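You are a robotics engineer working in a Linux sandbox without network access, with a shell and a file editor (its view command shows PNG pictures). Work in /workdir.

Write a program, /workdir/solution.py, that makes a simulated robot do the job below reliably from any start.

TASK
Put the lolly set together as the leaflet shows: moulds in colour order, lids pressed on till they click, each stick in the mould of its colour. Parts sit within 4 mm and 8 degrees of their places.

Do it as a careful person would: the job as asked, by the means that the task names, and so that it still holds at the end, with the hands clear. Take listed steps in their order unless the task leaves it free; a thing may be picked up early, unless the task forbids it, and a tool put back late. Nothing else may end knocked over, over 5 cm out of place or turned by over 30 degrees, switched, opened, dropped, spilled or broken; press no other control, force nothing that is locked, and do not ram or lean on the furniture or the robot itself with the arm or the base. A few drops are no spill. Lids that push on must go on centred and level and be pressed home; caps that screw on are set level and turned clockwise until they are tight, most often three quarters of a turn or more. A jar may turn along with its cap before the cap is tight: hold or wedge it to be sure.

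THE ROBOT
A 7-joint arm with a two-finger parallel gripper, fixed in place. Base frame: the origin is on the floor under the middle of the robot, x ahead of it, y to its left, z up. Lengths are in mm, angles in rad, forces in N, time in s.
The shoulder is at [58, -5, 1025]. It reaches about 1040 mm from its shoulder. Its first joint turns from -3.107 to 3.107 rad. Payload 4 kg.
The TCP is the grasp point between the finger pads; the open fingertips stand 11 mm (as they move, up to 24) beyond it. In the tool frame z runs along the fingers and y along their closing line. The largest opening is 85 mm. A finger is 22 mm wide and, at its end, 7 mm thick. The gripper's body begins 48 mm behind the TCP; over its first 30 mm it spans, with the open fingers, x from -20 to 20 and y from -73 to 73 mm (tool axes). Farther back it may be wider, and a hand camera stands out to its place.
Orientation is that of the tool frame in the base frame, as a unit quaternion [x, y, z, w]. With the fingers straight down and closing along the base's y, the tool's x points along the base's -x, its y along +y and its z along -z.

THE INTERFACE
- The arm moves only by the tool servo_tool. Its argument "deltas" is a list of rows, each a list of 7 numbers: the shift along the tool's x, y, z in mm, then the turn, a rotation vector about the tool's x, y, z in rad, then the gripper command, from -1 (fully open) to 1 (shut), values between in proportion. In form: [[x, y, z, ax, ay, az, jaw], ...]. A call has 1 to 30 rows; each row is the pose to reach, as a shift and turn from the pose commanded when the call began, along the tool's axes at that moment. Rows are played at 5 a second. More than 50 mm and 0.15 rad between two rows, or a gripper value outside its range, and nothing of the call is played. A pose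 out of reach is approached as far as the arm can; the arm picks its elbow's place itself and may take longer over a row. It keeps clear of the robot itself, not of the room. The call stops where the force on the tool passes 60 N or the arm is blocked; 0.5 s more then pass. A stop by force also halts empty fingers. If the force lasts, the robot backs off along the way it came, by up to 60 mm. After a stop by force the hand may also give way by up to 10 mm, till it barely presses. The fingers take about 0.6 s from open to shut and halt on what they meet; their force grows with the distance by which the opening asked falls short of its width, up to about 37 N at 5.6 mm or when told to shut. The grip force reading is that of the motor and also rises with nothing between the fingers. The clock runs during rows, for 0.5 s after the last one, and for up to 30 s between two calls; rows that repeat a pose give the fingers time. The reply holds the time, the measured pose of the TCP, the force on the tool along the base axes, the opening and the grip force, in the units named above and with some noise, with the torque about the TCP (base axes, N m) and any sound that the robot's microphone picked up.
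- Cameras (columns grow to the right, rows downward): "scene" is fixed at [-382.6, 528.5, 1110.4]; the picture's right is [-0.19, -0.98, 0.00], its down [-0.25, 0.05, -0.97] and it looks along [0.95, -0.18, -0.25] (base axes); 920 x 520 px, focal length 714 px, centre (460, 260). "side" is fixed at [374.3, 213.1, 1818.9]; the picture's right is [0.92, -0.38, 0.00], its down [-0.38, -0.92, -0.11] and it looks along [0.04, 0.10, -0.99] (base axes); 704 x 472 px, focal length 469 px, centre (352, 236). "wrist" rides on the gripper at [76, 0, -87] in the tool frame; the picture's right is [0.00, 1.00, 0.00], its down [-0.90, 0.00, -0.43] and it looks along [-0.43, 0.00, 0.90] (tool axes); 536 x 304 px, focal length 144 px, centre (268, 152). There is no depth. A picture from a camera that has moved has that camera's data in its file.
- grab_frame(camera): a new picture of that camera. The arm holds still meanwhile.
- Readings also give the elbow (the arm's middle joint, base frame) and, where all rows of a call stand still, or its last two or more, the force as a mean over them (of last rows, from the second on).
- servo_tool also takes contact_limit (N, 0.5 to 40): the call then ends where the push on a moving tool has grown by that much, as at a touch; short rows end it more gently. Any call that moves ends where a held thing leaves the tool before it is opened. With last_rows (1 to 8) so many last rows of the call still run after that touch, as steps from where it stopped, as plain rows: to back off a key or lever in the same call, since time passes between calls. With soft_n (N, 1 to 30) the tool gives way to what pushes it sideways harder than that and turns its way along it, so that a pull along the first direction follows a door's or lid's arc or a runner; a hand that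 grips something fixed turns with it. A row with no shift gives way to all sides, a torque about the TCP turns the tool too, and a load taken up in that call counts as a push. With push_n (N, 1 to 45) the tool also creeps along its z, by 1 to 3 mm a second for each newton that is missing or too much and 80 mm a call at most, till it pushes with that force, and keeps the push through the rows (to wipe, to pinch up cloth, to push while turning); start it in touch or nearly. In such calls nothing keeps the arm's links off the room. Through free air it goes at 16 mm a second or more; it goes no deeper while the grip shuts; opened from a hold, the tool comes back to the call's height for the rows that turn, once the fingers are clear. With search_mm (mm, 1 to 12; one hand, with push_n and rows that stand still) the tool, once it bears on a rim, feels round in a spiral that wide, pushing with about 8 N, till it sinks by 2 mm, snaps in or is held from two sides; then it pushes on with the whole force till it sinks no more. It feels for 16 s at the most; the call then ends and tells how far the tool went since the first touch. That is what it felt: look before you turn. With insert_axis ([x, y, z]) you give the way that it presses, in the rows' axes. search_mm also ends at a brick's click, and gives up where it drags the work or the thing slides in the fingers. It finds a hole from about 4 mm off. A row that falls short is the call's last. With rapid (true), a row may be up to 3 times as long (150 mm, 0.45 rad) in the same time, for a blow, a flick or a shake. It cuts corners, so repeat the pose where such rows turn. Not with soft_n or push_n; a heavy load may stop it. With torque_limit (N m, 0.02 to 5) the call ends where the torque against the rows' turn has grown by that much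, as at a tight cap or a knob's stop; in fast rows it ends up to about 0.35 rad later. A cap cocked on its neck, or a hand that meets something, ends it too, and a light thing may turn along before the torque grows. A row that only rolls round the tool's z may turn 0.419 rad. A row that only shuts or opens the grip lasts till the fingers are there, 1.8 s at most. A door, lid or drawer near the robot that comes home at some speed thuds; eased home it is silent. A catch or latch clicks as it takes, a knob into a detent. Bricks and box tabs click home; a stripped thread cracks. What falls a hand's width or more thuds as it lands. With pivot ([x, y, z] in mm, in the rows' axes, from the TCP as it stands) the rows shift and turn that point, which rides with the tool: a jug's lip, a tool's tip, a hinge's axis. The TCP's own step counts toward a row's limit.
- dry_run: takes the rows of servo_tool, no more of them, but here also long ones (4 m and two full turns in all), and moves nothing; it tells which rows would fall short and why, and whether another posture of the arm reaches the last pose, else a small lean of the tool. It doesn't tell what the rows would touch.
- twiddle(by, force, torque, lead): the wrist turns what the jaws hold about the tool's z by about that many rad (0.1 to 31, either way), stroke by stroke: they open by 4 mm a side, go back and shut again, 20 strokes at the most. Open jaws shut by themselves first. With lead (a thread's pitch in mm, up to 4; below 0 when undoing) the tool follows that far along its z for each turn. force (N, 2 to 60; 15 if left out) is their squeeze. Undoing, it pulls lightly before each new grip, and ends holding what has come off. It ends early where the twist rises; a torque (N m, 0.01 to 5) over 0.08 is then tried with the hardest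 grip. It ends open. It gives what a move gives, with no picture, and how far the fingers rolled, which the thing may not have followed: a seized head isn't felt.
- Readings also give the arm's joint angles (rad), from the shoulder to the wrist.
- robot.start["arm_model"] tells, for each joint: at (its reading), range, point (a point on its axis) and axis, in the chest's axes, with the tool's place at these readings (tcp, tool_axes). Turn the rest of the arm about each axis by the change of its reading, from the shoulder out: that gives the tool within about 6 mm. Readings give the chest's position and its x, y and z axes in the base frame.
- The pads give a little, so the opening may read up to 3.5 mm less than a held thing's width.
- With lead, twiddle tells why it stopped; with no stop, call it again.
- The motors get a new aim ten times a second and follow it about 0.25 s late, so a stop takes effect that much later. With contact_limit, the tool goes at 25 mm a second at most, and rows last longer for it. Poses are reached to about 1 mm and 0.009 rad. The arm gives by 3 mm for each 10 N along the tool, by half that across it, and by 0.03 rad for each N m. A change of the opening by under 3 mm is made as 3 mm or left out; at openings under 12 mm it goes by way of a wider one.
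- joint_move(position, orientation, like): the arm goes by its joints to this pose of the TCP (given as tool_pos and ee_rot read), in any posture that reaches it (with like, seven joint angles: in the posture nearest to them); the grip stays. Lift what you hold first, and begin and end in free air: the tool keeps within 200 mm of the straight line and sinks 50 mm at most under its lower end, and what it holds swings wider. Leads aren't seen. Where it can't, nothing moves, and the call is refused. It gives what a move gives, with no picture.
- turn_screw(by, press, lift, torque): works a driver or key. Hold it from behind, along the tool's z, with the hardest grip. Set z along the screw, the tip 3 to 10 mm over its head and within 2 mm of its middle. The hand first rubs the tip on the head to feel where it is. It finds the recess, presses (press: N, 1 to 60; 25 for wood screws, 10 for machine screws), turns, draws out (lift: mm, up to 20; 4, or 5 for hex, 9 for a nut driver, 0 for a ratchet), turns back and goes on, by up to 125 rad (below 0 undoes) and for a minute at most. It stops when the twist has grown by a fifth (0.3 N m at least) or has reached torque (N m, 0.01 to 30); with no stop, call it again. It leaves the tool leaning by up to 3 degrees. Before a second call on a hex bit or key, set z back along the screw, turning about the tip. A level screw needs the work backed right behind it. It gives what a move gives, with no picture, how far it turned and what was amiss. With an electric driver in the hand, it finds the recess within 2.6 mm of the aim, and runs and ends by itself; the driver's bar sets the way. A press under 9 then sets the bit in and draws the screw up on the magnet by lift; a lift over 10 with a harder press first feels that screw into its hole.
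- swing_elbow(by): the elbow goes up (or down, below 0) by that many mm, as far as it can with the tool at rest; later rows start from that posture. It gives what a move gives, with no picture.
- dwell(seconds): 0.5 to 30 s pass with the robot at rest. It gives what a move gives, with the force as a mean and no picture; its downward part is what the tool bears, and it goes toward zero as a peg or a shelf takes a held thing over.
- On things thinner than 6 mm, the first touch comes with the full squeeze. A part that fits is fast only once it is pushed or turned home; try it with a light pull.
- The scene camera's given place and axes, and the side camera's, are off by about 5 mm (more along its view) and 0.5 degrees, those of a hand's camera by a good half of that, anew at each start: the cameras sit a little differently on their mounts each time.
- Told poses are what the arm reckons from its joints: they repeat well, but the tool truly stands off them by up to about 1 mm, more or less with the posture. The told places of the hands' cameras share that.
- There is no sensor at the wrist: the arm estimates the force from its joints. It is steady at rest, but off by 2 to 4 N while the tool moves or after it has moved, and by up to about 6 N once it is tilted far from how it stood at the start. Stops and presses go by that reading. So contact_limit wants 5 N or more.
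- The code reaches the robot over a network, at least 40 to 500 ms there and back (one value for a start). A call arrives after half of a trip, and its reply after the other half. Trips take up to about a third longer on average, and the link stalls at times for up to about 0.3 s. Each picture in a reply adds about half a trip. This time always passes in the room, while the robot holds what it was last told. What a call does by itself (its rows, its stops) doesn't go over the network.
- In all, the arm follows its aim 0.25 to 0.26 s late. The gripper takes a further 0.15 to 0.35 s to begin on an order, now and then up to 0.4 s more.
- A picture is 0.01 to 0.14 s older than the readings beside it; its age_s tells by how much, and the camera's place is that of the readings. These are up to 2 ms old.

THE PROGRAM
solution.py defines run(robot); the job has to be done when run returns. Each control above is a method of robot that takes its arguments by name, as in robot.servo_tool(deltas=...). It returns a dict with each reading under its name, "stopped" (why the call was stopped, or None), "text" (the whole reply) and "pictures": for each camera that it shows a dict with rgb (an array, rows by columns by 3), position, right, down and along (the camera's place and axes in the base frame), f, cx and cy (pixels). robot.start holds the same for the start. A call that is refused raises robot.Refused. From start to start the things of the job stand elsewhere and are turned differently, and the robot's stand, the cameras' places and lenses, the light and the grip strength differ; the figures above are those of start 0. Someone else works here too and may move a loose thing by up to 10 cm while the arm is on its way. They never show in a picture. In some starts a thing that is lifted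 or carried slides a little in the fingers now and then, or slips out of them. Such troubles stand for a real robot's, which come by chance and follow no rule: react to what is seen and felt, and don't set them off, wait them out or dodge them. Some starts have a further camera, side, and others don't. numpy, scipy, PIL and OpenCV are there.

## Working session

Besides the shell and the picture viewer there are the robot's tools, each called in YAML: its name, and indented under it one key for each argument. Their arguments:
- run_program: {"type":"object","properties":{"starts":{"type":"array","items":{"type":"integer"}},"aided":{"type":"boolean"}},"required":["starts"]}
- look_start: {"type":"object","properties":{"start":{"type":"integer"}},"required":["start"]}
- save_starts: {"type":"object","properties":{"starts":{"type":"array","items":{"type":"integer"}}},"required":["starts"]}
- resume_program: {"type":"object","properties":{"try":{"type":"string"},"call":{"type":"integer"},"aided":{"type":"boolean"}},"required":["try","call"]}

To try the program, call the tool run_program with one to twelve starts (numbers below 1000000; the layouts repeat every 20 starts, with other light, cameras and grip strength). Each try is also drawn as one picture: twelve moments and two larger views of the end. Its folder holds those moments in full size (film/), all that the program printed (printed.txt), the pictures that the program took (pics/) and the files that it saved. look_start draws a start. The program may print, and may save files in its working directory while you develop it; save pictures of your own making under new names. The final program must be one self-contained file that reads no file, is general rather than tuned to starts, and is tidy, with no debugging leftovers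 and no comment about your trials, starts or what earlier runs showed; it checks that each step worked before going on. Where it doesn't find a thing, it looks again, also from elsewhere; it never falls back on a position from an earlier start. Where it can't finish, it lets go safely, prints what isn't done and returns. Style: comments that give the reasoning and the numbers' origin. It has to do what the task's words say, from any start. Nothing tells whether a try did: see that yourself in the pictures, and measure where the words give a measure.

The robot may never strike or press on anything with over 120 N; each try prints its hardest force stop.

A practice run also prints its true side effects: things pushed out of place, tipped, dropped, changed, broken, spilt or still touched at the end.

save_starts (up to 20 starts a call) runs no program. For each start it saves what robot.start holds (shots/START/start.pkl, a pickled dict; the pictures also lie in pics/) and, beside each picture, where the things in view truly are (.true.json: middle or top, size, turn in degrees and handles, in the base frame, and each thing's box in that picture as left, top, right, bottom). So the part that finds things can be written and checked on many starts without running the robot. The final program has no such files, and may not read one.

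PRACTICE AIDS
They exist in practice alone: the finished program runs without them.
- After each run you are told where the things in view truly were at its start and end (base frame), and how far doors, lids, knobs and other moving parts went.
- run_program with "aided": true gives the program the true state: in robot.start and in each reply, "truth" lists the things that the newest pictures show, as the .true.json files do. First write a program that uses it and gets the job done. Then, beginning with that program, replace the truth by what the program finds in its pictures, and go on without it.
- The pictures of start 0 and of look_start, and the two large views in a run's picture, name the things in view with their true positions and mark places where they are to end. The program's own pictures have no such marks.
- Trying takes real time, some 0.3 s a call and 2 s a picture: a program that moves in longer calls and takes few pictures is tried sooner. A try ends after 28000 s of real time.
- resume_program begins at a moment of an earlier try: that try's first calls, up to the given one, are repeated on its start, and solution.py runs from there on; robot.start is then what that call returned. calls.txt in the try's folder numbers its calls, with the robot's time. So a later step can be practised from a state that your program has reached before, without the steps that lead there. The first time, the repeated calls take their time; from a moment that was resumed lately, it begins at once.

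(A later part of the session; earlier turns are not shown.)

```bash
cd /workdir && wc -l src/*.py && ls runs | tail -20 && cat src/g_plan.py
```

```text
    91 src/a_geom.py
   149 src/b_shapes.py
   203 src/c_vision.py
   218 src/d_arm.py
   296 src/e_find.py
   446 src/f_scene.py
   438 src/g_plan.py
   446 src/h_job.py
  2287 total
021_start38
022_start1040
022_start2141
022_start3242
022_start4343
022_start5444
022_start6545
022_start7646
022_start8747
025_start6545
026_start1433
026_start6545
026_start678907
026_start8747
027_start1029
027_start120
027_start1231
027_start322
027_start6545
027_start928


# ----------------------------------------------------------------------------
# Choosing grips, places and ways
# ----------------------------------------------------------------------------

# How each kind of part is handled.
#   seat      height of its middle over the rack's middle, once it is home
#   entry     how far above that it first meets the hole, mould or slot
#   lean      the most that the hand may lean there; lids need a straight push
#   axis      the better closing line: 0 across its thin way, 1 across its wide way
#   points    (height on its axis, reach of the fingertips beyond that) of the grips
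#   rests     turns about its x and y in which it lies or stands by itself
Kind = namedtuple("Kind", "seat entry lean axis points rests")
KINDS = {
    MOULD: Kind(23.0, 55.0, 1.1, 1, [*product((33, 25), (10, 6, 2, -2)), *product((0, -25), (5, 1))],
                [(0, 0), (0, 1.53), (1.53, 0), (0, np.pi)]),
    LID: Kind(67.3, 7.5, 0.5, 1, [(0, depth) for depth in (4.5, 3, 1.5, 0, -1.5)],
              [(0, 0), (0, np.pi / 2), (0, np.pi)]),
    STICK: Kind(66.0, 60.0, 0.95, 0, [(36, 10), *product((40, 28), (3, 0, -3)), *product((16, -12, -32), [3])],
                [(0, np.pi / 2)]),
}
HOVER = 14.0  # a part waits this far above its entry
CLEAR = 45.0  # this far up the hand is clear of a part, and a part of the 30 mm deep block
OVERHEAD = 140.0  # at this height over the table the fingertips clear all loose parts

# A place to put a part. `index` is the hole of the rack, or None for a rest on the way.
Target = namedtuple("Target", "pose entry index worth")
Move = namedtuple("Move", "score part grip opening target release")
Push = namedtuple("Push", "score part start end stroke")


@lru_cache(maxsize=None)
def section(shape, axis):
    """Points about 2 mm apart on the plane between the pads, and the thickness at each.
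    What is under 6 mm thick is left out: the opening would not tell it from an empty hand."""
    rows = []
    for body in shape.solids:
        spans = [np.linspace(low, high, 2 * int((high - low) / 2 + 0.7) + 1)[1::2] for low, high in zip(body.low, body.high)]
        spans[axis] = [0.0]
        points, faces = box(*spans), body.planes[body.planes[:, axis] > 0.1]
        thickness = -2 * ((points @ faces[:, :3].T + faces[:, 3]) / faces[:, axis]).max(1)
        rows.append(np.c_[points, thickness][(body.distance(points) < 0) & (thickness > 6)])
    return np.vstack(rows)[:, :3], np.vstack(rows)[:, 3]


class Grip:
    """`hold` is the tool's pose in the part's frame; the pads close along the part's `axis`."""

    def __init__(self, shape, axis, hold):
        self.axis, self.hold = axis, hold
        points, thickness = section(shape, axis)
        x, _, z = carry(inverse(hold), points).T
        tip = fingertip(thickness.max())
        under = (abs(x) < 10) & (z < tip) & (z > tip - 38)
        self.width = round(thickness[under].max() if under.any() else thickness.max())
        self.area = 4.0 * (under & (thickness > self.width - 5)).sum()


@lru_cache(maxsize=None)
def grips_of(shape):
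    """Both closing lines, the camera on either side, the fingers from all round."""
    grips = []
    angles = np.radians([4, 9, 16, 24, 32, 38, 45, 52, 58, 74, 90, 106, 122, 129, 135, 142, 150, 165])
    for axis, side, angle, (height, depth) in product((0, 1), (1, -1), [0, np.pi, *angles, *-angles],
                                                      KINDS[shape].points):
        closing = np.eye(3)[axis]
        fingers = carry(turn(*closing * angle), -UP)
        hold = pose(np.array([np.cross(side * closing, fingers), side * closing, fingers]).T, height * UP)
        grips.append(Grip(shape, axis, hold @ shift(0, 0, depth - fingertip(section(shape, axis)[1].max()))))
    return [grip for grip in grips if grip.area >= 70]


def backed_off(tool, distance):
    """Out the way the open hand comes in: square to its closing line first, then straight up."""
    way = UP - tool[2, 1] * tool[:3, 1]
    return raised(shift(*way / norm(way) * min(distance, 20)) @ tool, max(distance - 20, 0))


def corners_of(solids):
    return np.vstack([solid.corners for solid in solids])


def touching(tool, point):
    """The tool shifted so that the lowest part of the shut fingertips is at the point."""
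    tips = carry(tool, corners_of(hand_solids(0)[:4]))
    low = tips[:, 2].min()
    return shift(*point - np.r_[tips[tips[:, 2] < low + 1, :2].mean(0), low]) @ tool


def leaning_hands(pos, headings):
    leans = [(lean * np.cos(toward), lean * np.sin(toward), 0)
             for lean, toward in product((0.15, 0.3, 0.42, 0.52, 0.62), np.arange(36) * np.pi / 18)]
    return [hand_pose(pos, heading, lean) for heading, lean in product(headings, [(0, 0, 0)] + leans)]


def gap_to(cloud, tool, solids, most):
    """The least distance from bodies on the tool to the points, or `most` if it is more."""
    local = carry(inverse(tool), cloud)
    low, high = np.min([s.low for s in solids], 0), np.max([s.high for s in solids], 0)
    local = local[((local > low - most) & (local < high + most)).all(1)]
    for solid in solids:
        near = local[((local > solid.low - most) & (local < solid.high + most)).all(1)]
        if len(near):
            most = min(most, solid.distance(near).min())
    return most


class Planner:
    def __init__(self, scene):
        self.scene, self.kin = scene, scene.kin
        self.failed = []  # (part, tool pose) of grips and approaches that went wrong
        self.aside = []  # parts that are thought away, to see whether moving them would help

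    def cloud(self, *skip):
        """Points on everything that the hand could hit; mats count as floor."""
        return np.vstack([carry(thing.pose, thing.shape.skin)
                          for thing in self.scene.things(*skip, *self.aside) if thing.shape is not MAT])

    def off_floor(self, tool, hand):
        """The fingertips may come within 2 mm of it; the hand's body is known less well."""
        return all(self.scene.floor_gap(carry(tool, corners_of(solids))).min() > least
                   for solids, least in ((hand[:4], 2), (hand[4:], 12)))

    def room(self, tool, grip, cloud):
        """(clearance, opening) for the hand to come or go at this pose. The cloud includes
        the part itself, so that a wide opening wins wherever the neighbours allow it."""
        cloud = cloud[norm(cloud - tool[:3, 3], axis=1) < 380]
        shut = hand_solids(grip.width)
        if not self.off_floor(tool, shut):
            return -1, None
        # A hand that leans far brings its body down, whose shape is known only roughly.
        margin = 40 * max(np.arccos(-tool[2, 2].clip(-1, 1)) - 0.6, 0)
        best, limit = (-1, None), gap_to(cloud, tool, shut[4:], 8.0 + margin) - margin
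        for spare in (18, 12, 8):
            gap, hand = limit, hand_solids(grip.width + spare)
            if min(gap, spare / 2) <= max(best[0], 2.5):
                break
            for distance in (0, 18, CLEAR):
                gap = gap_to(cloud, backed_off(tool, distance), hand, gap) if gap > 2.5 else gap
            if gap > max(best[0], 2.5) and self.off_floor(tool, hand):
                best = gap, grip.width + spare
        return best

    def comfort(self, part, tools, rise, most_lean):
        """A score for each tool pose that needs no look at the neighbours; -inf if the
        arm can't go there and straight up from there."""
        lean = np.arccos(np.clip(-tools[:, 2, 2], -1, 1))
        able = self.kin.reaches(tools) & self.kin.reaches(raised(tools, rise))
        able &= (lean < most_lean) & (abs(tools[:, 2, 1]) < 0.6)
        # There may be a wall at the table's end: the wrist stays over the table or near the robot.
        wrist = tools[:, :3, 3] - self.kin.hand * tools[:, :3, 2]
        able &= ((self.scene.off_table(wrist) < np.maximum(self.scene.off_table(tools[:, :3, 3]) + 30, -20))
                 | (norm(wrist[:, :2] - self.kin.shoulder[:2], axis=1) < 430))
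        slack, twist, _, roll = self.kin.posture(raised(tools, rise))
        score = -lean / most_lean - 0.05 * abs(roll) - 0.2 * twist - 0.02 * np.maximum(35 - slack, 0)
        # What has gone wrong once is avoided, and what has gone wrong twice is given up.
        failures = sum((abs(tools - tool) < [0.25, 0.25, 0.25, 25]).all((1, 2))
                       for other, tool in self.failed if other is part)
        return np.where(able & (failures < 2), score - 1.5 * failures, -np.inf)

    def best(self, places, targets, grip=None):
        """The best Move of one of the (part, pose) pairs to one of the targets, or None.
        With a grip, the part is in the hand already. It is the same either way round."""
        if not targets:
            return None
        targets = targets + [target._replace(pose=target.pose @ HALF_TURN) for target in targets]
        shape, held = places[0][0].shape, grip is not None
        kind, grips = KINDS[shape], [grip] if held else grips_of(shape)
        holds = np.array([g.hold for g in grips])
        firmness = np.array([1.5 * min(g.area / 280, 1) + 0.4 * (g.axis == kind.axis) for g in grips])
        picks = np.array([np.zeros(1) if held else self.comfort(part, place @ holds, CLEAR, 1.45)
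                          for part, place in places])
        puts = np.array([target.worth + self.comfort(places[0][0], target.pose @ holds, max(target.entry + HOVER, CLEAR),
                                                     1.5 if target.index is None else kind.lean) for target in targets])
        scores = picks[:, None] + puts + firmness

        @lru_cache(maxsize=None)
        def surroundings(p, t):
            part, place = places[p]
            return np.vstack([self.cloud(part), carry(place if t is None else targets[t].pose, shape.skin)])

        @lru_cache(maxsize=None)
        def room(p, t, g):
            place = places[p][1] if t is None else targets[t].pose
            return self.room(place @ holds[g], grips[g], surroundings(p, t))

        # Clearances are dear, and add 4 at the most: stop when that can't help the rest.
        best = None
        for flat in np.argsort(-scores, axis=None):
            p, t, g = np.unravel_index(flat, scores.shape)
            if scores[p, t, g] + 4 <= (best.score + 0.05 if best else -np.inf):
                break
            gap_in, opening = (8, None) if held else room(p, None, g)
            gap_out, release = room(p, t, g) if gap_in > 0 else (-1, None)
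            score = scores[p, t, g] + 0.3 * gap_in + 0.2 * gap_out
            if gap_out > 0 and (best is None or score > best.score):
                best = Move(score, places[p][0], grips[g], opening, targets[t], release)
        return best

    def vacant(self, part, place):
        return all(other.distance(place[:3, 3]) > 12 for other in self.scene.things(part) if other.shape is part.shape)

    def goals(self, part, index, worth=0.0):
        """A list with the part's place at that hole, or an empty one if another is there."""
        place = self.scene.seat(part.shape, index)
        return [Target(place, KINDS[part.shape].entry, index, worth)] if self.vacant(part, place) else []

    def parking(self, stick):
        """A stick can wait upright in any finished lid but its own, which is the leaflet's
        last step. Best is one away from the open moulds, whose own stick is not parked too."""
        scene, targets = self.scene, []
        for index, owner in enumerate(scene.sticks):
            if owner is not stick and scene.seated(LID, index):
                crowded = any(not scene.seated(LID, k) for k in (index - 1, index + 1) if 0 <= k < 5)
                parked = owner.pose is not None and scene.over_rack(owner.pose[:3, 3])
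                targets += self.goals(stick, index, -0.5 * crowded - 1.0 * parked)
        return targets

    def open_spots(self, part, ways):
        """Targets on the table for each (turn, lift, worth): at a few open spots which are
        level under all of the part. Far ones are for a hand that leans outward."""
        scene = self.scene
        spots = np.array([self.kin.around(scene.bearing + side, radius, scene.table + 4)
                          for side in np.arange(-1.0, 1.0, 0.025) for radius in range(400, 830, 12)])
        free, level = -scene.off_table(spots), np.inf
        for thing in scene.things(part):
            outside = (abs(carry(inverse(thing.pose), spots)[:, :2]) - thing.shape.hull.high[:2]).max(1)
            if thing.shape is MAT:
                level = np.minimum(level, abs(outside))
            else:
                free = np.minimum(free, outside if thing.shape in (RACK, HOLDER) else thing.distance(spots))
        radii = norm(spots[:, :2] - self.kin.shoulder[:2], axis=1)
        targets = []
        for way, lift, value in ways:
            corners = carry(way, part.shape.corners)
            foot = norm(corners[:, :2], axis=1).max()
            merit = np.where(np.minimum(free - 10, level - 3) > foot, np.minimum(free, 110), -np.inf)
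            for radius in (560, 740, 560, 740):
                if np.isfinite(merit.max()):
                    spot = spots[np.argmax(merit - 0.2 * abs(radii - radius))]
                    merit[norm(spots - spot, axis=1) < 100] = -np.inf
                    height = scene.table + 8 * (self.scene.floor_gap(spot) < 0) - corners[:, 2].min() + lift
                    targets += [Target(flat_pose(*spot[:2], height, yaw) @ way, 8.0, None, value)
                                for yaw in np.arange(6 if abs(way[2, 2]) > 0.99 else 12) * np.pi / 6]
        return targets

    def tips(self, part, grip):
        """For a held part that can't be brought into any of its rests: it is let go as
        flat and as low as the hand can get it, and tips over the last bit by itself."""
        ways = [turn(*np.eye(3)[grip.axis] * angle) for angle in np.arange(13) * np.pi / 12]
        return self.open_spots(part, [(way, lift, (carry(way, part.shape.corners)[:, 2].min() - 2 * lift) / 8)
                                      for way, lift in product(ways, (0, 10))])

    def rests(self, part):
        """Places to put a part down and take it anew; for a stick also the block's empty slots."""
        scene = self.scene
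        ways = [turn(*tilt, 0) for tilt in KINDS[part.shape].rests]
        if part.shape is not STICK:  # these gain nothing by being turned farther from upright
            ways = [way for way in ways if way[2, 2] > part.pose[2, 2] - 0.5]
        targets = self.open_spots(part, [(way, 0, 0) for way in ways])
        if part.shape is STICK:
            targets += [Target(slot, 30.0, None, 0.0) for slot in scene.slots
                        if all(other.distance(slot[:3, 3]) > 15 for other in scene.things() if other.shape in KINDS)]
        return targets

    def can_take(self, part, place):
        return self.best([(part, place)], [Target(place, 0.0, None, 0.0)])

    def detour(self, part, goals, grip=None):
        """The first Move of the shortest chain of rests that ends at one of the goals:
        a part that lies the wrong way is turned and stood up step by step."""
        if not grip and not self.can_take(part, part.pose):
            return None
        rests = left = self.rests(part)
        while goals:
            onward = [self.best([(part, rest.pose)], goals) for rest in left]
            leading = [rest._replace(worth=move.score - 5) for rest, move in zip(left, onward) if move]
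            left = [rest for rest, move in zip(left, onward) if not move]
            if not leading:
                break
            move = self.best([(part, part.pose)], leading, grip)
            if move:
                return move
            goals = sorted(leading, key=lambda rest: -rest.worth)[:30]
        return self.best([(part, None)], rests, grip) if grip else None

    def clearing(self, part, urgent):
        """For a part that is hemmed in, as behind the row of sticks: a Move that takes its
        nearest neighbour away, if that makes for a clearly better grip. Unless it is
        urgent, only sticks are moved, and only to where they can stay upright."""
        def apart(thing):
            return norm((thing.pose - part.pose)[:2, 3])

        near = sorted((other for other in self.scene.things(part) if other.shape in KINDS and other.hole is None
                       and apart(other) < 140 and (urgent or other.shape is STICK)), key=apart)
        now = self.can_take(part, part.pose)
        self.aside = near
        freed = self.can_take(part, part.pose)
        self.aside = []
        if not freed or (now and freed.score < now.score + (0.5 if urgent else 1.6)):
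            return None
        for other in near:
            for targets in (self.parking(other) if other.shape is STICK else [], self.rests(other) if urgent else []):
                move = self.best([(other, other.pose)], [target for target in targets if apart(target) > 140])
                if move:
                    return move
        return None

    def presser(self, lid):
        """The best tool pose with the shut fingertips on the middle of a lid, or None."""
        top = carry(lid.pose, LID.hull.high * UP)
        tools = np.array([touching(tool, top) for tool in leaning_hands(top, np.arange(8) * np.pi / 4)])
        scores, cloud = self.comfort(lid, tools, 25, 0.5), self.cloud(lid)
        return next((tools[k] for k in np.argsort(-scores)
                     if np.isfinite(scores[k]) and gap_to(cloud, tools[k], hand_solids(0), 6.0) > 5), None)

    def pushing(self, part):
        """For a flat part that no grip reaches, as beside the rack: the best Push that
        brings it within reach, or None. It is pushed from the side, since any weight on
        it would take the loose mat along."""
        scene, others = self.scene, [thing for thing in self.scene.things(part) if thing.shape is not MAT]

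        def footing(place):
            return np.array([self.scene.floor_gap(carry(place, points)).min() for points in (part.shape.skin, [(0, 0, 0)])])

        pushes = []
        for face in (side * axis for axis in part.pose[:3, :3].T if abs(axis[2]) < 0.5 for side in (1, -1)):
            face = face * [1, 1, 0] / norm(face[:2])
            hands = self.pushers(part, face)
            for veer in (0, 0.22, -0.22):  # a flat finger keeps the face square up to this angle
                left, good = hands, 0
                for length in range(15, 240, 15):
                    stroke = carry(turn(0, 0, veer), face) * length
                    place = shift(*stroke) @ part.pose
                    left = [(score, start, end) for score, start, end in left
                            if self.finger_room(part, shift(*stroke) @ end) > 3]
                    if (not left or good > 2 or abs(footing(place) - footing(part.pose)).max() > 2.5
                            or scene.off_table(place[:3, 3]) > -35
                            or min(other.distance(carry(place, part.shape.skin)).min() for other in others) < 3):
                        break
                    # It may turn a little on the way, so it should end well inside a good stretch.
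                    move = self.can_take(part, place)
                    good = good + 1 if move else 0
                    if move:
                        score, start, end = left[0]
                        score += move.score + 0.5 * good - length / 100 - 2 * abs(veer)
                        pushes.append(Push(score, part, start, shift(*stroke) @ end, stroke))
        return max(pushes, key=first, default=None)

    def finger_room(self, part, tool):
        """How far the shut hand is from all but the part, up to 12 mm; -1 if it can't be there."""
        if not np.isfinite(self.comfort(part, tool[None], 20, 1.0)[0]) or not self.off_floor(tool, hand_solids(0)):
            return -1
        return min(gap_to(self.cloud(part), raised(tool, up), hand_solids(0), 12.0) for up in (0, 25))

    def pushers(self, part, face):
        """The best few (score, start, touch) of the shut hand, its fingertips 3 mm over
        the floor: where it comes down behind the part, and where it meets the part."""
        hand, own = hand_solids(0), carry(part.pose, part.shape.skin)
        middle = carry(part.pose, part.shape.solids[0].middle)
        behind = middle + face * (((own - middle) @ face).min() - 4)
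        around = np.r_[behind[:2], self.scene.table + 4] + box(both(20), both(20), [0])
        behind[2] = self.scene.table + 3 + 8 * (self.scene.floor_gap(around).min() < 0)
        headings = np.arctan2(face[1], face[0]) + np.add.outer(np.arange(4) * np.pi / 2, (0, 0.15, -0.15)).ravel()
        tools = np.array([touching(tool, behind) for tool in leaning_hands(behind, headings)])
        askew = abs(tools[:, :3, :2].transpose(0, 2, 1) @ face).min(1)  # a flat side should meet the part
        scores = self.comfort(part, tools, 20, 1.0) - 2 * askew
        found = []
        for k, aside in product(np.argsort(-scores), (0, 5, -5)):
            if not np.isfinite(scores[k]) or len(found) >= 40:
                break
            start = shift(*np.cross(UP, face) * aside) @ tools[k]
            if self.finger_room(part, start) > 3:
                for _ in range(20):
                    if gap_to(own, start, hand, 5.0) > 4:
                        break
                    start = shift(*-1.5 * face) @ start
                gap = self.finger_room(part, start)
                if gap > 3:
                    found.append((scores[k] + gap / 3 - abs(aside) / 10, start, shift(*5 * face) @ start))
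        return sorted(found, key=first, reverse=True)[:8]

    def way_out(self, part, tool, solids):
        """The corners of a gripped part's way up. One that does not stand in a hole may have
        to be drawn aside first, as from under the rack's top plate, or along its own length."""
        height = CLEAR + 25 * self.scene.over_rack(part.pose[:3, 3])  # there it is up to 60 mm deep
        ways = [[backed_off(tool, 20), backed_off(tool, height)]]
        if part.shape is LID or tilt_of(part.pose) > 0.1:
            draws = [(length * np.cos(toward), length * np.sin(toward), 4)
                     for length, toward in product((10, 22, 40), np.arange(12) * np.pi / 6)]
            ways += [[raised(tool, 4), shift(*draw) @ tool, shift(*draw[:2], height) @ tool] for draw in draws]
            if tilt_of(part.pose) < 0.6:
                ways.append([shift(*part.pose[:3, 2] * height) @ tool])
        cloud = self.cloud(part)

        def cost(way):
            steps = [step for a, b in zip([tool] + way, way) for step in between(a, b, 5)]
            if not all(self.kin.reaches(corner) for corner in way) and way is not ways[0]:
                return np.inf
            return sum((4 - gap_to(cloud, step, solids, 4.0)) ** 2 for step in steps) + len(steps) + 8 * (way is not ways[0])

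        return ways[0] if cost(ways[0]) < 25 else min(ways, key=cost)

    def headroom(self, tool, hand, load, cloud, need):
        """The least height at which hand and load keep that far off everything. Under the
        load it is twice as much, since that may slide down in the fingers."""
        corners = corners_of(hand + load)
        for height in np.arange(tool[2, 3], self.scene.table + 400, 6 if load else 12):
            here = self.kin.within_reach(at_height(tool, height))
            if (self.scene.floor_gap(carry(here, corners)).min() >= need and gap_to(cloud, here, hand + load, 16.0) >= need
                    and (not load or gap_to(cloud, raised(here, -need), load, 16.0) >= need)):
                return height
        raise Trouble("there is no free way")

    def route(self, arm, end, load):
        """Rows to `end` that keep the hand and its load 15 mm off everything; only close to
        the two ends may it be less. The empty hand stays above the height of a mould, in
        case one has been put in its way. A load goes low and away from the table's edge,
        so that it stays on the table if it should slip."""
        scene, start, cloud = self.scene, arm.aim, self.cloud()
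        hand = hand_solids(round(arm.width))
        inward = np.array([np.cos(scene.bearing), np.sin(scene.bearing), 0])
        ways = []
        for bulge in (0, 50, 100) if load and norm((end - start)[:2, 3]) > 100 else (0,):
            stations, heights = arm.across(start, end, bulge * inward, 22.0 if load else 30.0), []
            for tool in stations[1:-1]:
                aside = min(norm((tool - p)[:2, 3]) + 100 * norm((tool - p)[:3, :3], 2) for p in (start, end))
                least = min(start[2, 3], end[2, 3]) - 15 if load else scene.table + OVERHEAD
                heights.append(self.headroom(at_height(tool, least), hand, load, cloud, min(15, 0.5 * aside - 1)))
            # Each stretch is as high as both its ends need, and short dips are not worth it.
            heights = ndimage.maximum_filter1d([start[2, 3], *heights, end[2, 3]], 3)
            poses = arm.path(stations, ndimage.grey_closing(heights, 5))
            places = np.array([tool[:3, 3] for tool in poses])
            # What falls may bounce about half as far as it fell.
            risk = np.exp(scene.off_table(places) / (0.5 * abs(places[:, 2] - scene.table) + 5)) + 0.01
            ways.append((risk.sum(), poses))
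        return min(ways, key=first)[1]
```

```bash
cd /workdir && cat src/h_job.py
```

```text
# ----------------------------------------------------------------------------
# The job
# ----------------------------------------------------------------------------

# Where to try next when a part meets the rim of its place (mm; across and along the rack's holes).
DITHER = ((0, 0), (0, 0), (0.7, 0), (-0.7, 0), (0, 0.8), (0, -0.8), (1.3, 0), (-1.3, 0), (0, 0))


def sits(found, place):
    """The task allows 4 mm and 8 degrees; the pictures take up some of that."""
    turned = norm(rotvec(inverse(facing(place, found)) @ found))
    return norm((found - place)[:3, 3]) < 3.5 and turned < 0.12 and tilt_of(found) < 0.09


def any_of(steps):
    return next(filter(None, steps), None)


class Job:
    def __init__(self, robot):
        self.robot, self.arm = robot, Arm(robot)
        self.scene = Scene(robot, self.arm)
        self.planner = Planner(self.scene)
        self.grip, self.wish = None, None  # how the part in the hand is held, and where it is meant to go
        self.refusals = 0  # how many places would not take it
        self.above = {}  # by hole: a picture of the mould, taken while the hand was still empty
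        self.surveys = 0
        self.searches = {shape: 0 for shape in KINDS}  # looks round for a part that could not be had
        self.fresh = False  # nothing has been touched since the last look round

    def travel(self, tool):
        if self.arm.flipped():
            self.withdraw()
        self.arm.raise_elbow()
        self.arm.fly(self.planner.route(self.arm, tool, self.scene.load()))

    def ease_along(self, corners):
        """Slowly at first, where the fingers are still among other things."""
        legs = zip([self.arm.aim] + corners, corners)
        self.arm.fly([step for a, b in legs for step in between(a, b, 20 if b is corners[-1] else 12)])

    def open_to(self, width):
        """Sets the empty fingers up where they have room for it."""
        low = self.scene.table + OVERHEAD - self.arm.aim[2, 3]
        if low > 5:
            self.travel(self.scene.kin.within_reach(raised(self.arm.aim, low)))
        self.arm.set_jaw(width)

    def withdraw(self):
        """Straight up from wherever the hand is, and to the middle, high above everything."""
        arm, scene = self.arm, self.scene
        middle = scene.kin.stance(scene.kin.around(scene.bearing, 450, scene.table + 280), 0.3)

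        def rise(height):
            arm.play(arm.path([arm.aim, scene.kin.within_reach(at_height(arm.aim, height))], [height] * 2))

        arm.play(between(arm.aim, backed_off(arm.aim, 20), 10))
        rise(middle[2, 3])
        if not arm.flipped():
            with suppress(Trouble):
                return arm.fly_high(middle, middle[2, 3])
        # A move by the joints may sink by 50 mm.
        rise(middle[2, 3] + 60)
        arm.unflip(raised(middle, 60))

    def approach(self, part, tool, opening):
        """Goes above that pose of the tool, and finds the part anew from close by."""
        scene = self.scene
        self.open_to(opening)
        self.travel(backed_off(tool, CLEAR) if opening else raised(tool, 25))
        view, fresh, self.fresh = scene.look(), self.fresh, False
        if not fresh:
            scene.check(view, [part])
        fit = scene.confirm(part, [view], part.pose)
        if fit:
            part.pose = scene.settled(part, fit.pose)
            turned = right_side_up(part.pose, [view], bodies(scene.things(part))) if part.shape is LID else part.pose
            if turned is not part.pose:
                self.planner.failed.append((part, tool))
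                part.pose = turned
                raise Trouble("the lid lies the other way up")
        elif scene.gone(part, [view]):
            if fresh:  # it has not been moved since, so it never was there
                self.planner.failed.append((part, tool))
                scene.ghosts.append(part.pose[:3, 3])
            scene.forget(part)
            raise Trouble(f"the {part.name} is not where it was")

    # --- taking a part

    def grasp(self, move):
        """Closes the fingers on the part; returns the pose that the tool was meant to have."""
        arm, part, grip = self.arm, move.part, move.grip
        self.approach(part, part.pose @ grip.hold, move.opening)
        tool = part.pose @ grip.hold
        try:
            arm.line(backed_off(tool, 28), 12)
            arm.feel(backed_off(tool, 20), 5, 7)
            if arm.feel(tool, 5, 7):
                arm.line(raised(arm.at, 1.5))
                if norm((arm.at - tool)[:3, 3]) > 5:
                    raise Trouble(f"the fingers met something above the {part.name}")
            # Asking for 9 mm less gives the full squeeze, and tells an empty hand by its width.
            arm.set_jaw(grip.width - 9)
            if abs(arm.width - grip.width) > 4:
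                arm.set_jaw(move.opening)
                raise Trouble(f"the fingers missed the {part.name}")
        except Trouble:
            self.planner.failed.append((part, tool))
            self.scene.forget(part)
            raise
        return tool

    def pick(self, move):
        arm, scene, part, grip = self.arm, self.scene, move.part, move.grip
        self.above = {move.target.index: self.view_from_above(move)}
        tool = self.grasp(move)
        # Closing has centred the part and squared it to the pads.
        off = (inverse(arm.at) @ tool)[:3, 3] * [1, 0, 1]
        scene.held, self.grip, self.wish = part, grip, move.target
        scene.in_hand = scene.as_taken = shift(*off) @ inverse(grip.hold)
        scene.swing = 0.04 if tilt_of(part.pose) > 0.01 else 0.02 if part.shape is STICK else 0.008
        self.refusals = 0
        self.ease_along(self.planner.way_out(part, arm.aim, hand_solids(grip.width) + scene.load()))
        scene.fit_in_hand(scene.look())

    def push(self, plan):
        """Shoves the part along with the side of the shut fingertips."""
        arm, scene, part = self.arm, self.scene, plan.part
        planned = part.pose
        self.approach(part, plan.start, 0)
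        start, end = (shift(*(part.pose - planned)[:2, 3], 0) @ tool for tool in (plan.start, plan.end))
        self.planner.failed.append((part, start))  # if it has to be done again, then another way
        arm.line(raised(start, 18), 10)
        if arm.feel(start, 3, 6) and (arm.at - start)[2, 3] > 3:
            raise Trouble(f"the fingertips met something behind the {part.name}")
        arm.feel(end, 5, 7)
        LOG('pushed', part.name, plan.stroke, (arm.at - end)[:3, 3], arm.force)
        part.pose = shift(*(plan.stroke + (arm.at - end)[:3, 3])[:2], 0) @ part.pose
        self.searches[part.shape] = 0
        free = shift(*-3 * plan.stroke / norm(plan.stroke)) @ arm.at
        arm.fly(between(arm.aim, free) + between(free, raised(free, 25), 10))
        fit = scene.fit_near(part, [scene.look()], part.pose, (6, 1, 0.02, 0.3), (8, 6, 4, 3, 2, 1.5))
        LOG('after push', part.name, 1, fit)
        part.pose = scene.settled(part, fit.pose) if fit.support > 0.55 else None
        if part.pose is None:
            raise Trouble(f"the {part.name} can't be seen where it was pushed")

    # --- putting it in its place

    def open_holes(self, part):
        """The holes at which the part could go home now."""
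        below = {MOULD: None, LID: MOULD, STICK: LID}[part.shape]
        return [index for index in (range(5) if part.shape is LID else [part.label])
                if not self.scene.seated(part.shape, index) and (not below or self.scene.seated(below, index))]

    def destination(self):
        """Where the held part can go, the way it really sits in the hand: to the wished
        target if possible, else to another hole, else to a rest, else just on to the table."""
        planner, part, wish = self.planner, self.scene.held, self.wish
        grip = Grip(part.shape, self.grip.axis, inverse(self.scene.in_hand))
        grip.width = self.grip.width
        goals = [goal for index in self.open_holes(part) for goal in planner.goals(part, index)]
        move = None
        if wish:
            wished = [wish] if wish.index is None else planner.goals(part, wish.index)
            move = planner.best([(part, None)], wished, grip) or planner.best([(part, None)], goals, grip)
        if not move and self.refusals < 2:
            move = planner.detour(part, goals, grip)
        move = move or planner.best([(part, None)], planner.tips(part, grip), grip)
        if not move:
            raise Trouble(f"there is no place for the {part.name}")
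        return move

    def view_from_above(self, move):
        """For a lid, which has less than 1 mm of play: a picture with the camera straight
        over its mould, or nearly so. There an error in the height does not shift it."""
        scene, target = self.scene, move.target
        if move.part.shape is not LID or target.index is None:
            return []
        hover = raised(target.pose @ move.grip.hold, target.entry + HOVER + 8)
        offset = np.r_[(target.pose - hover @ scene.mount)[:2, 3], 0]
        solids = hand_solids(round(self.arm.width)) + scene.load()
        for angle in (0, 0.6, -0.6, 1.2, -1.2):
            tool = shift(*carry(turn(0, 0, angle), offset)) @ hover
            if scene.kin.reaches(tool) and gap_to(self.planner.cloud(), tool, solids, 15.0) >= 14:
                self.travel(tool)
                return [scene.look()]
        return []

    def locate(self, target, views):
        """The target as these pictures show it: the rack's hole, the mould's rim or the lid's slot."""
        scene, shape = self.scene, self.scene.held.shape
        if target.index is None:
            return target.pose
        fit = scene.fit_rack(views[-1:], scene.rack.pose, (3, 2, 1.5))
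        LOG('rack', '', len(views), fit)
        if fit.seen > 30 and fit.support < 0.3 and not self.fresh:
            raise Trouble("the rack has been moved")
        if fit.seen > 60 and fit.support > 0.3 and (shape is MOULD or norm(fit.x[:2]) > 3):
            scene.move_rack(shift(0, 0, -fit.x[2]) @ fit.pose)
            views = views[-1:]
        place = scene.seat(shape, target.index)
        if shape is not MOULD:
            base = scene.seated(MOULD if shape is LID else LID, target.index)
            fit = scene.fit_near(base, views, base.pose, (1.5, 0.4, 0.015, 0.03), (3, 2, 1.5, 1.2))
            LOG('base', base.name, len(views), fit)
            if fit.support > 0.25:
                base.pose = fit.pose
            elif fit.seen > 20 and not self.fresh:
                raise Trouble(f"the {base.name} is not where it was")
            top = carry(base.pose, base.shape.hull.high * UP)
            place = flat_pose(*top[:2], place[2, 3], yaw_of(base.pose))
        return facing(place, target.pose)

    def insert(self):
        """Lowers the held part into its place. If it lands on the rim: up, look, try again."""
        arm, scene, part = self.arm, self.scene, self.scene.held
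        for tries, dither in enumerate(DITHER):
            for _ in range(3):
                move = self.destination()
                self.wish = target = move.target
                views = self.above.pop(target.index, None) or self.view_from_above(move)
                self.travel(raised(target.pose @ move.grip.hold, target.entry + HOVER))
                views.append(scene.look())
                if not scene.fit_in_hand(views[-1], doubtful=tries > 3):
                    break
            place = self.locate(target, views)
            if target.index is None and not self.fresh:
                scene.check(views[-1])
            self.fresh = False
            tool = place @ shift(*np.array(dither) * (1 if part.shape is LID else 2), 0) @ inverse(scene.in_hand)
            arm.line(raised(tool, target.entry + 6), 8)
            arm.feel(raised(tool, -1.5), 2.5 if part.shape is LID else 5, 6)
            left = (arm.at - tool)[2, 3]
            LOG('insert', part.name, dither, round(left, 1), arm.force, np.degrees(np.arccos(-tool[2, 2])).round())
            # A lid has to be on its mould; other parts sink the last bit by their own weight.
            if left < (3.5 if part.shape is LID and target.index is not None else max(15, target.entry / 2)):
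                return move, place
            arm.line(raised(tool, target.entry + HOVER), 15)
        self.planner.failed.append((part, tool))
        self.wish, self.refusals = None, self.refusals + 1  # so it is put down and taken anew
        raise Trouble(f"the {part.name} does not go in")

    def press(self, limits):
        """Presses down ever harder till the lid clicks, and takes the load off again."""
        arm, start = self.arm, self.arm.aim
        for limit in limits:
            if "snap" in arm.heard or (start - arm.at)[2, 3] > 9:
                break
            # The arm gives by about 0.8 mm for each newton.
            arm.feel(raised(start, -10 - limit), 2.5 if limit < 40 else 5, limit)
            LOG('press', limit, arm.force, (start - arm.at)[2, 3].round(1), arm.heard)
            arm.line(raised(start, (arm.at - start)[2, 3] + 0.5))
        return "snap" in arm.heard

    def press_with_fingertips(self, lid):
        """For a lid that is stiffer than the pads can hold, or that has dropped into its place."""
        arm, tool = self.arm, self.planner.presser(lid)
        if tool is None:
            raise Trouble("there is no room to press the lid")
        self.open_to(0)
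        self.travel(raised(tool, 12))
        arm.heard = ""
        arm.feel(raised(tool, -4), 2.5, 6)
        lid.clicked = self.press((25, 40, 40))
        arm.line(raised(tool, 25), 12)

    def put(self):
        arm, scene, part = self.arm, self.scene, self.scene.held
        arm.heard = ""
        move, place = self.insert()
        index = move.target.index
        if part.shape is LID and index is not None:
            part.clicked = self.press((14, 24))
        elif arm.force[2] > 3:
            arm.line(raised(arm.at, 0.3))
        arm.set_jaw(move.release)
        scene.held, part.pose = None, place
        self.ease_along([backed_off(arm.aim, distance) for distance in (20, CLEAR)])
        fit = scene.confirm(part, [scene.look()], place)
        if fit:
            part.pose = scene.settled(part, fit.pose)
        if not part.clicked and not (fit and (index is None or sits(fit.pose, place))):
            raise Trouble(f"the {part.name} does not sit as it should")
        if index in self.open_holes(part):
            self.count_home(part, index)

    def straighten(self, move):
        """A leaning mould is taken by its lid, lifted off the rack's floor and stood upright."""
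        arm, scene, lid = self.arm, self.scene, move.part
        self.planner.failed.append((lid, lid.pose @ move.grip.hold))  # so that this is not tried for ever
        self.grasp(move)
        seat = facing(move.target.pose, lid.pose)
        tool = seat @ move.grip.hold
        try:
            arm.feel(raised(arm.aim, 3), 3, 8)
            arm.feel(raised(tool, 3), 3, 8)
            arm.feel(raised(tool, -1.5), 2.5, 6)
        finally:
            arm.set_jaw(move.release)
        scene.move_stack(lid, raised(seat, -1.3))
        self.ease_along([backed_off(arm.aim, distance) for distance in (20, CLEAR)])
        fit = scene.confirm(lid, [scene.look()], lid.pose)
        if not fit:
            raise Trouble("the mould that leaned does not stand as it should")
        scene.move_stack(lid, fit.pose)

    def count_home(self, part, index):
        part.pose[2, 3] = self.scene.seat(part.shape, index)[2, 3]
        if part.shape is LID:
            if not part.clicked:
                self.press_with_fingertips(part)
            part.pose[2, 3] -= 1.3  # the click's travel
        part.hole = index

    # --- the order of work

    def step_for(self, parts):
        """The next Move or Push for these parts of one kind, hole by hole; or None."""
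        scene, planner = self.scene, self.planner
        astray = [part for part in parts if scene.over_rack(part.pose[:3, 3])]  # these are in the others' way
        for group, index in product((astray, parts), range(5)):
            ready = [part for part in group if index in self.open_holes(part)]
            goals = planner.goals(ready[0], index) if ready else []
            if goals:
                move = (planner.best([(part, part.pose) for part in ready], goals)
                        or any_of(planner.detour(part, goals) for part in ready))
                if move:
                    # Free and firm grips score above 4.5. Sticks need not make way for one another.
                    cramped = move.score < 4.5 and move.part.shape is not STICK
                    return (cramped and planner.clearing(move.part, urgent=False)) or move
        return (any_of(planner.best([(part, part.pose)], planner.rests(part)) for part in astray)
                or any_of(planner.clearing(part, urgent=True) for part in parts)
                or any_of(planner.pushing(part) for part in parts if np.ptp(part.corners()[:, 2]) < 32))

    def next_step(self):
        """Moulds from red to blue, then lids, then sticks. A later step of the leaflet is
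        begun early only if a part can't be had even after three more looks round."""
        scene = self.scene
        for lid in scene.lids:
            seat = scene.seat(LID, lid.hole) if lid.clicked and lid.hole is not None else None
            if seat is not None and norm((lid.pose - seat)[:2, 3]) > 2.8:  # with the pictures' error, near the 4 allowed
                move = self.planner.best([(lid, lid.pose)], [Target(seat, 0.0, lid.hole, 0.0)])
                if move:
                    return move
        for parts in (scene.moulds, scene.lids, scene.sticks):
            for part in parts:  # a part that has slipped just above its place may be in it
                for index in self.open_holes(part) if part.hole is None and part.pose is not None else ():
                    if sits(part.pose, scene.seat(part.shape, index)):
                        self.count_home(part, index)
            waiting = [part for part in parts if part.hole is None and self.open_holes(part)]
            step = self.step_for([part for part in waiting if part.pose is not None])
            if step:
                return step
            if waiting and self.searches[waiting[0].shape] < 3:
                self.searches[waiting[0].shape] += 1
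                raise Trouble(f"the {waiting[0].name} can't be {'found' if waiting[0].pose is None else 'taken'}")
        return None

    def look_round(self):
        """Gets clear of whatever was touched, and finds everything anew."""
        arm, scene = self.arm, self.scene
        self.above = {}
        if scene.rim is None:
            scene.first_survey()
        else:
            self.feel_load()
            self.withdraw()
            if scene.held:
                scene.fit_in_hand(scene.look())
            else:
                arm.set_jaw(85)
            self.surveys += 1
            scene.survey((0, 0.17, -0.17)[self.surveys % 3])
        self.fresh = True

    def feel_load(self):
        """Fingers that have lost their part shut by 9 mm more."""
        arm, scene = self.arm, self.scene
        arm.take(self.robot.dwell(seconds=1.0))
        if scene.held and abs(arm.width - self.grip.width) > 5:
            print(f"The {scene.held.name} has slipped out of the fingers.")
            scene.slipped, scene.slip_spot, scene.ghosts = scene.held, arm.at[:3, 3], []
            self.searches[scene.held.shape] = 0
            scene.held.pose, scene.held = None, None

    def work(self):
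        """Ends when a fresh look round leaves nothing to do."""
        unsure = True
        for _ in range(75):  # fifteen parts, and plenty of room for detours and mishaps
            try:
                if unsure:
                    self.look_round()
                    unsure = False
                step = None if self.scene.held else self.next_step()
                if self.scene.held:
                    self.put()
                elif isinstance(step, Push):
                    self.push(step)
                elif step and step.part.hole is not None:
                    self.straighten(step)
                elif step:
                    self.pick(step)
                    self.put()
                elif self.fresh:
                    return
                else:
                    unsure = True
            except Exception as what:  # a Trouble, a refused call, or an odd picture that upset a fit
                print(f"Looking again: {what}.")
                LOG('trouble', what)
                unsure = True

    def let_go(self):
        """Sets down whatever is still held, and takes the hand clear."""
        arm, scene = self.arm, self.scene
        self.feel_load()
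        if scene.held:
            self.wish = None
            try:
                self.put()
            except Trouble:
                if scene.held:  # down where it is, till it bears on something
                    arm.feel(raised(arm.aim, scene.table - arm.aim[2, 3]))
                    arm.set_jaw(self.grip.width + 10)
        if scene.table is not None:
            self.withdraw()

    def report(self):
        left = [part.name for part in self.scene.parts() if part.hole is None]
        left += [f"click of the lid on the {COLOURS[lid.hole]} mould"
                 for lid in self.scene.lids if lid.hole is not None and not lid.clicked]
        print(f"Not done: {', '.join(left)}." if left else "The lolly set is put together.")


def run(robot):
    job = Job(robot)
    job.work()
    try:
        job.let_go()
    except (Trouble, robot.Refused) as what:
        print(f"The hand could not be taken clear: {what}.")
    job.report()
```

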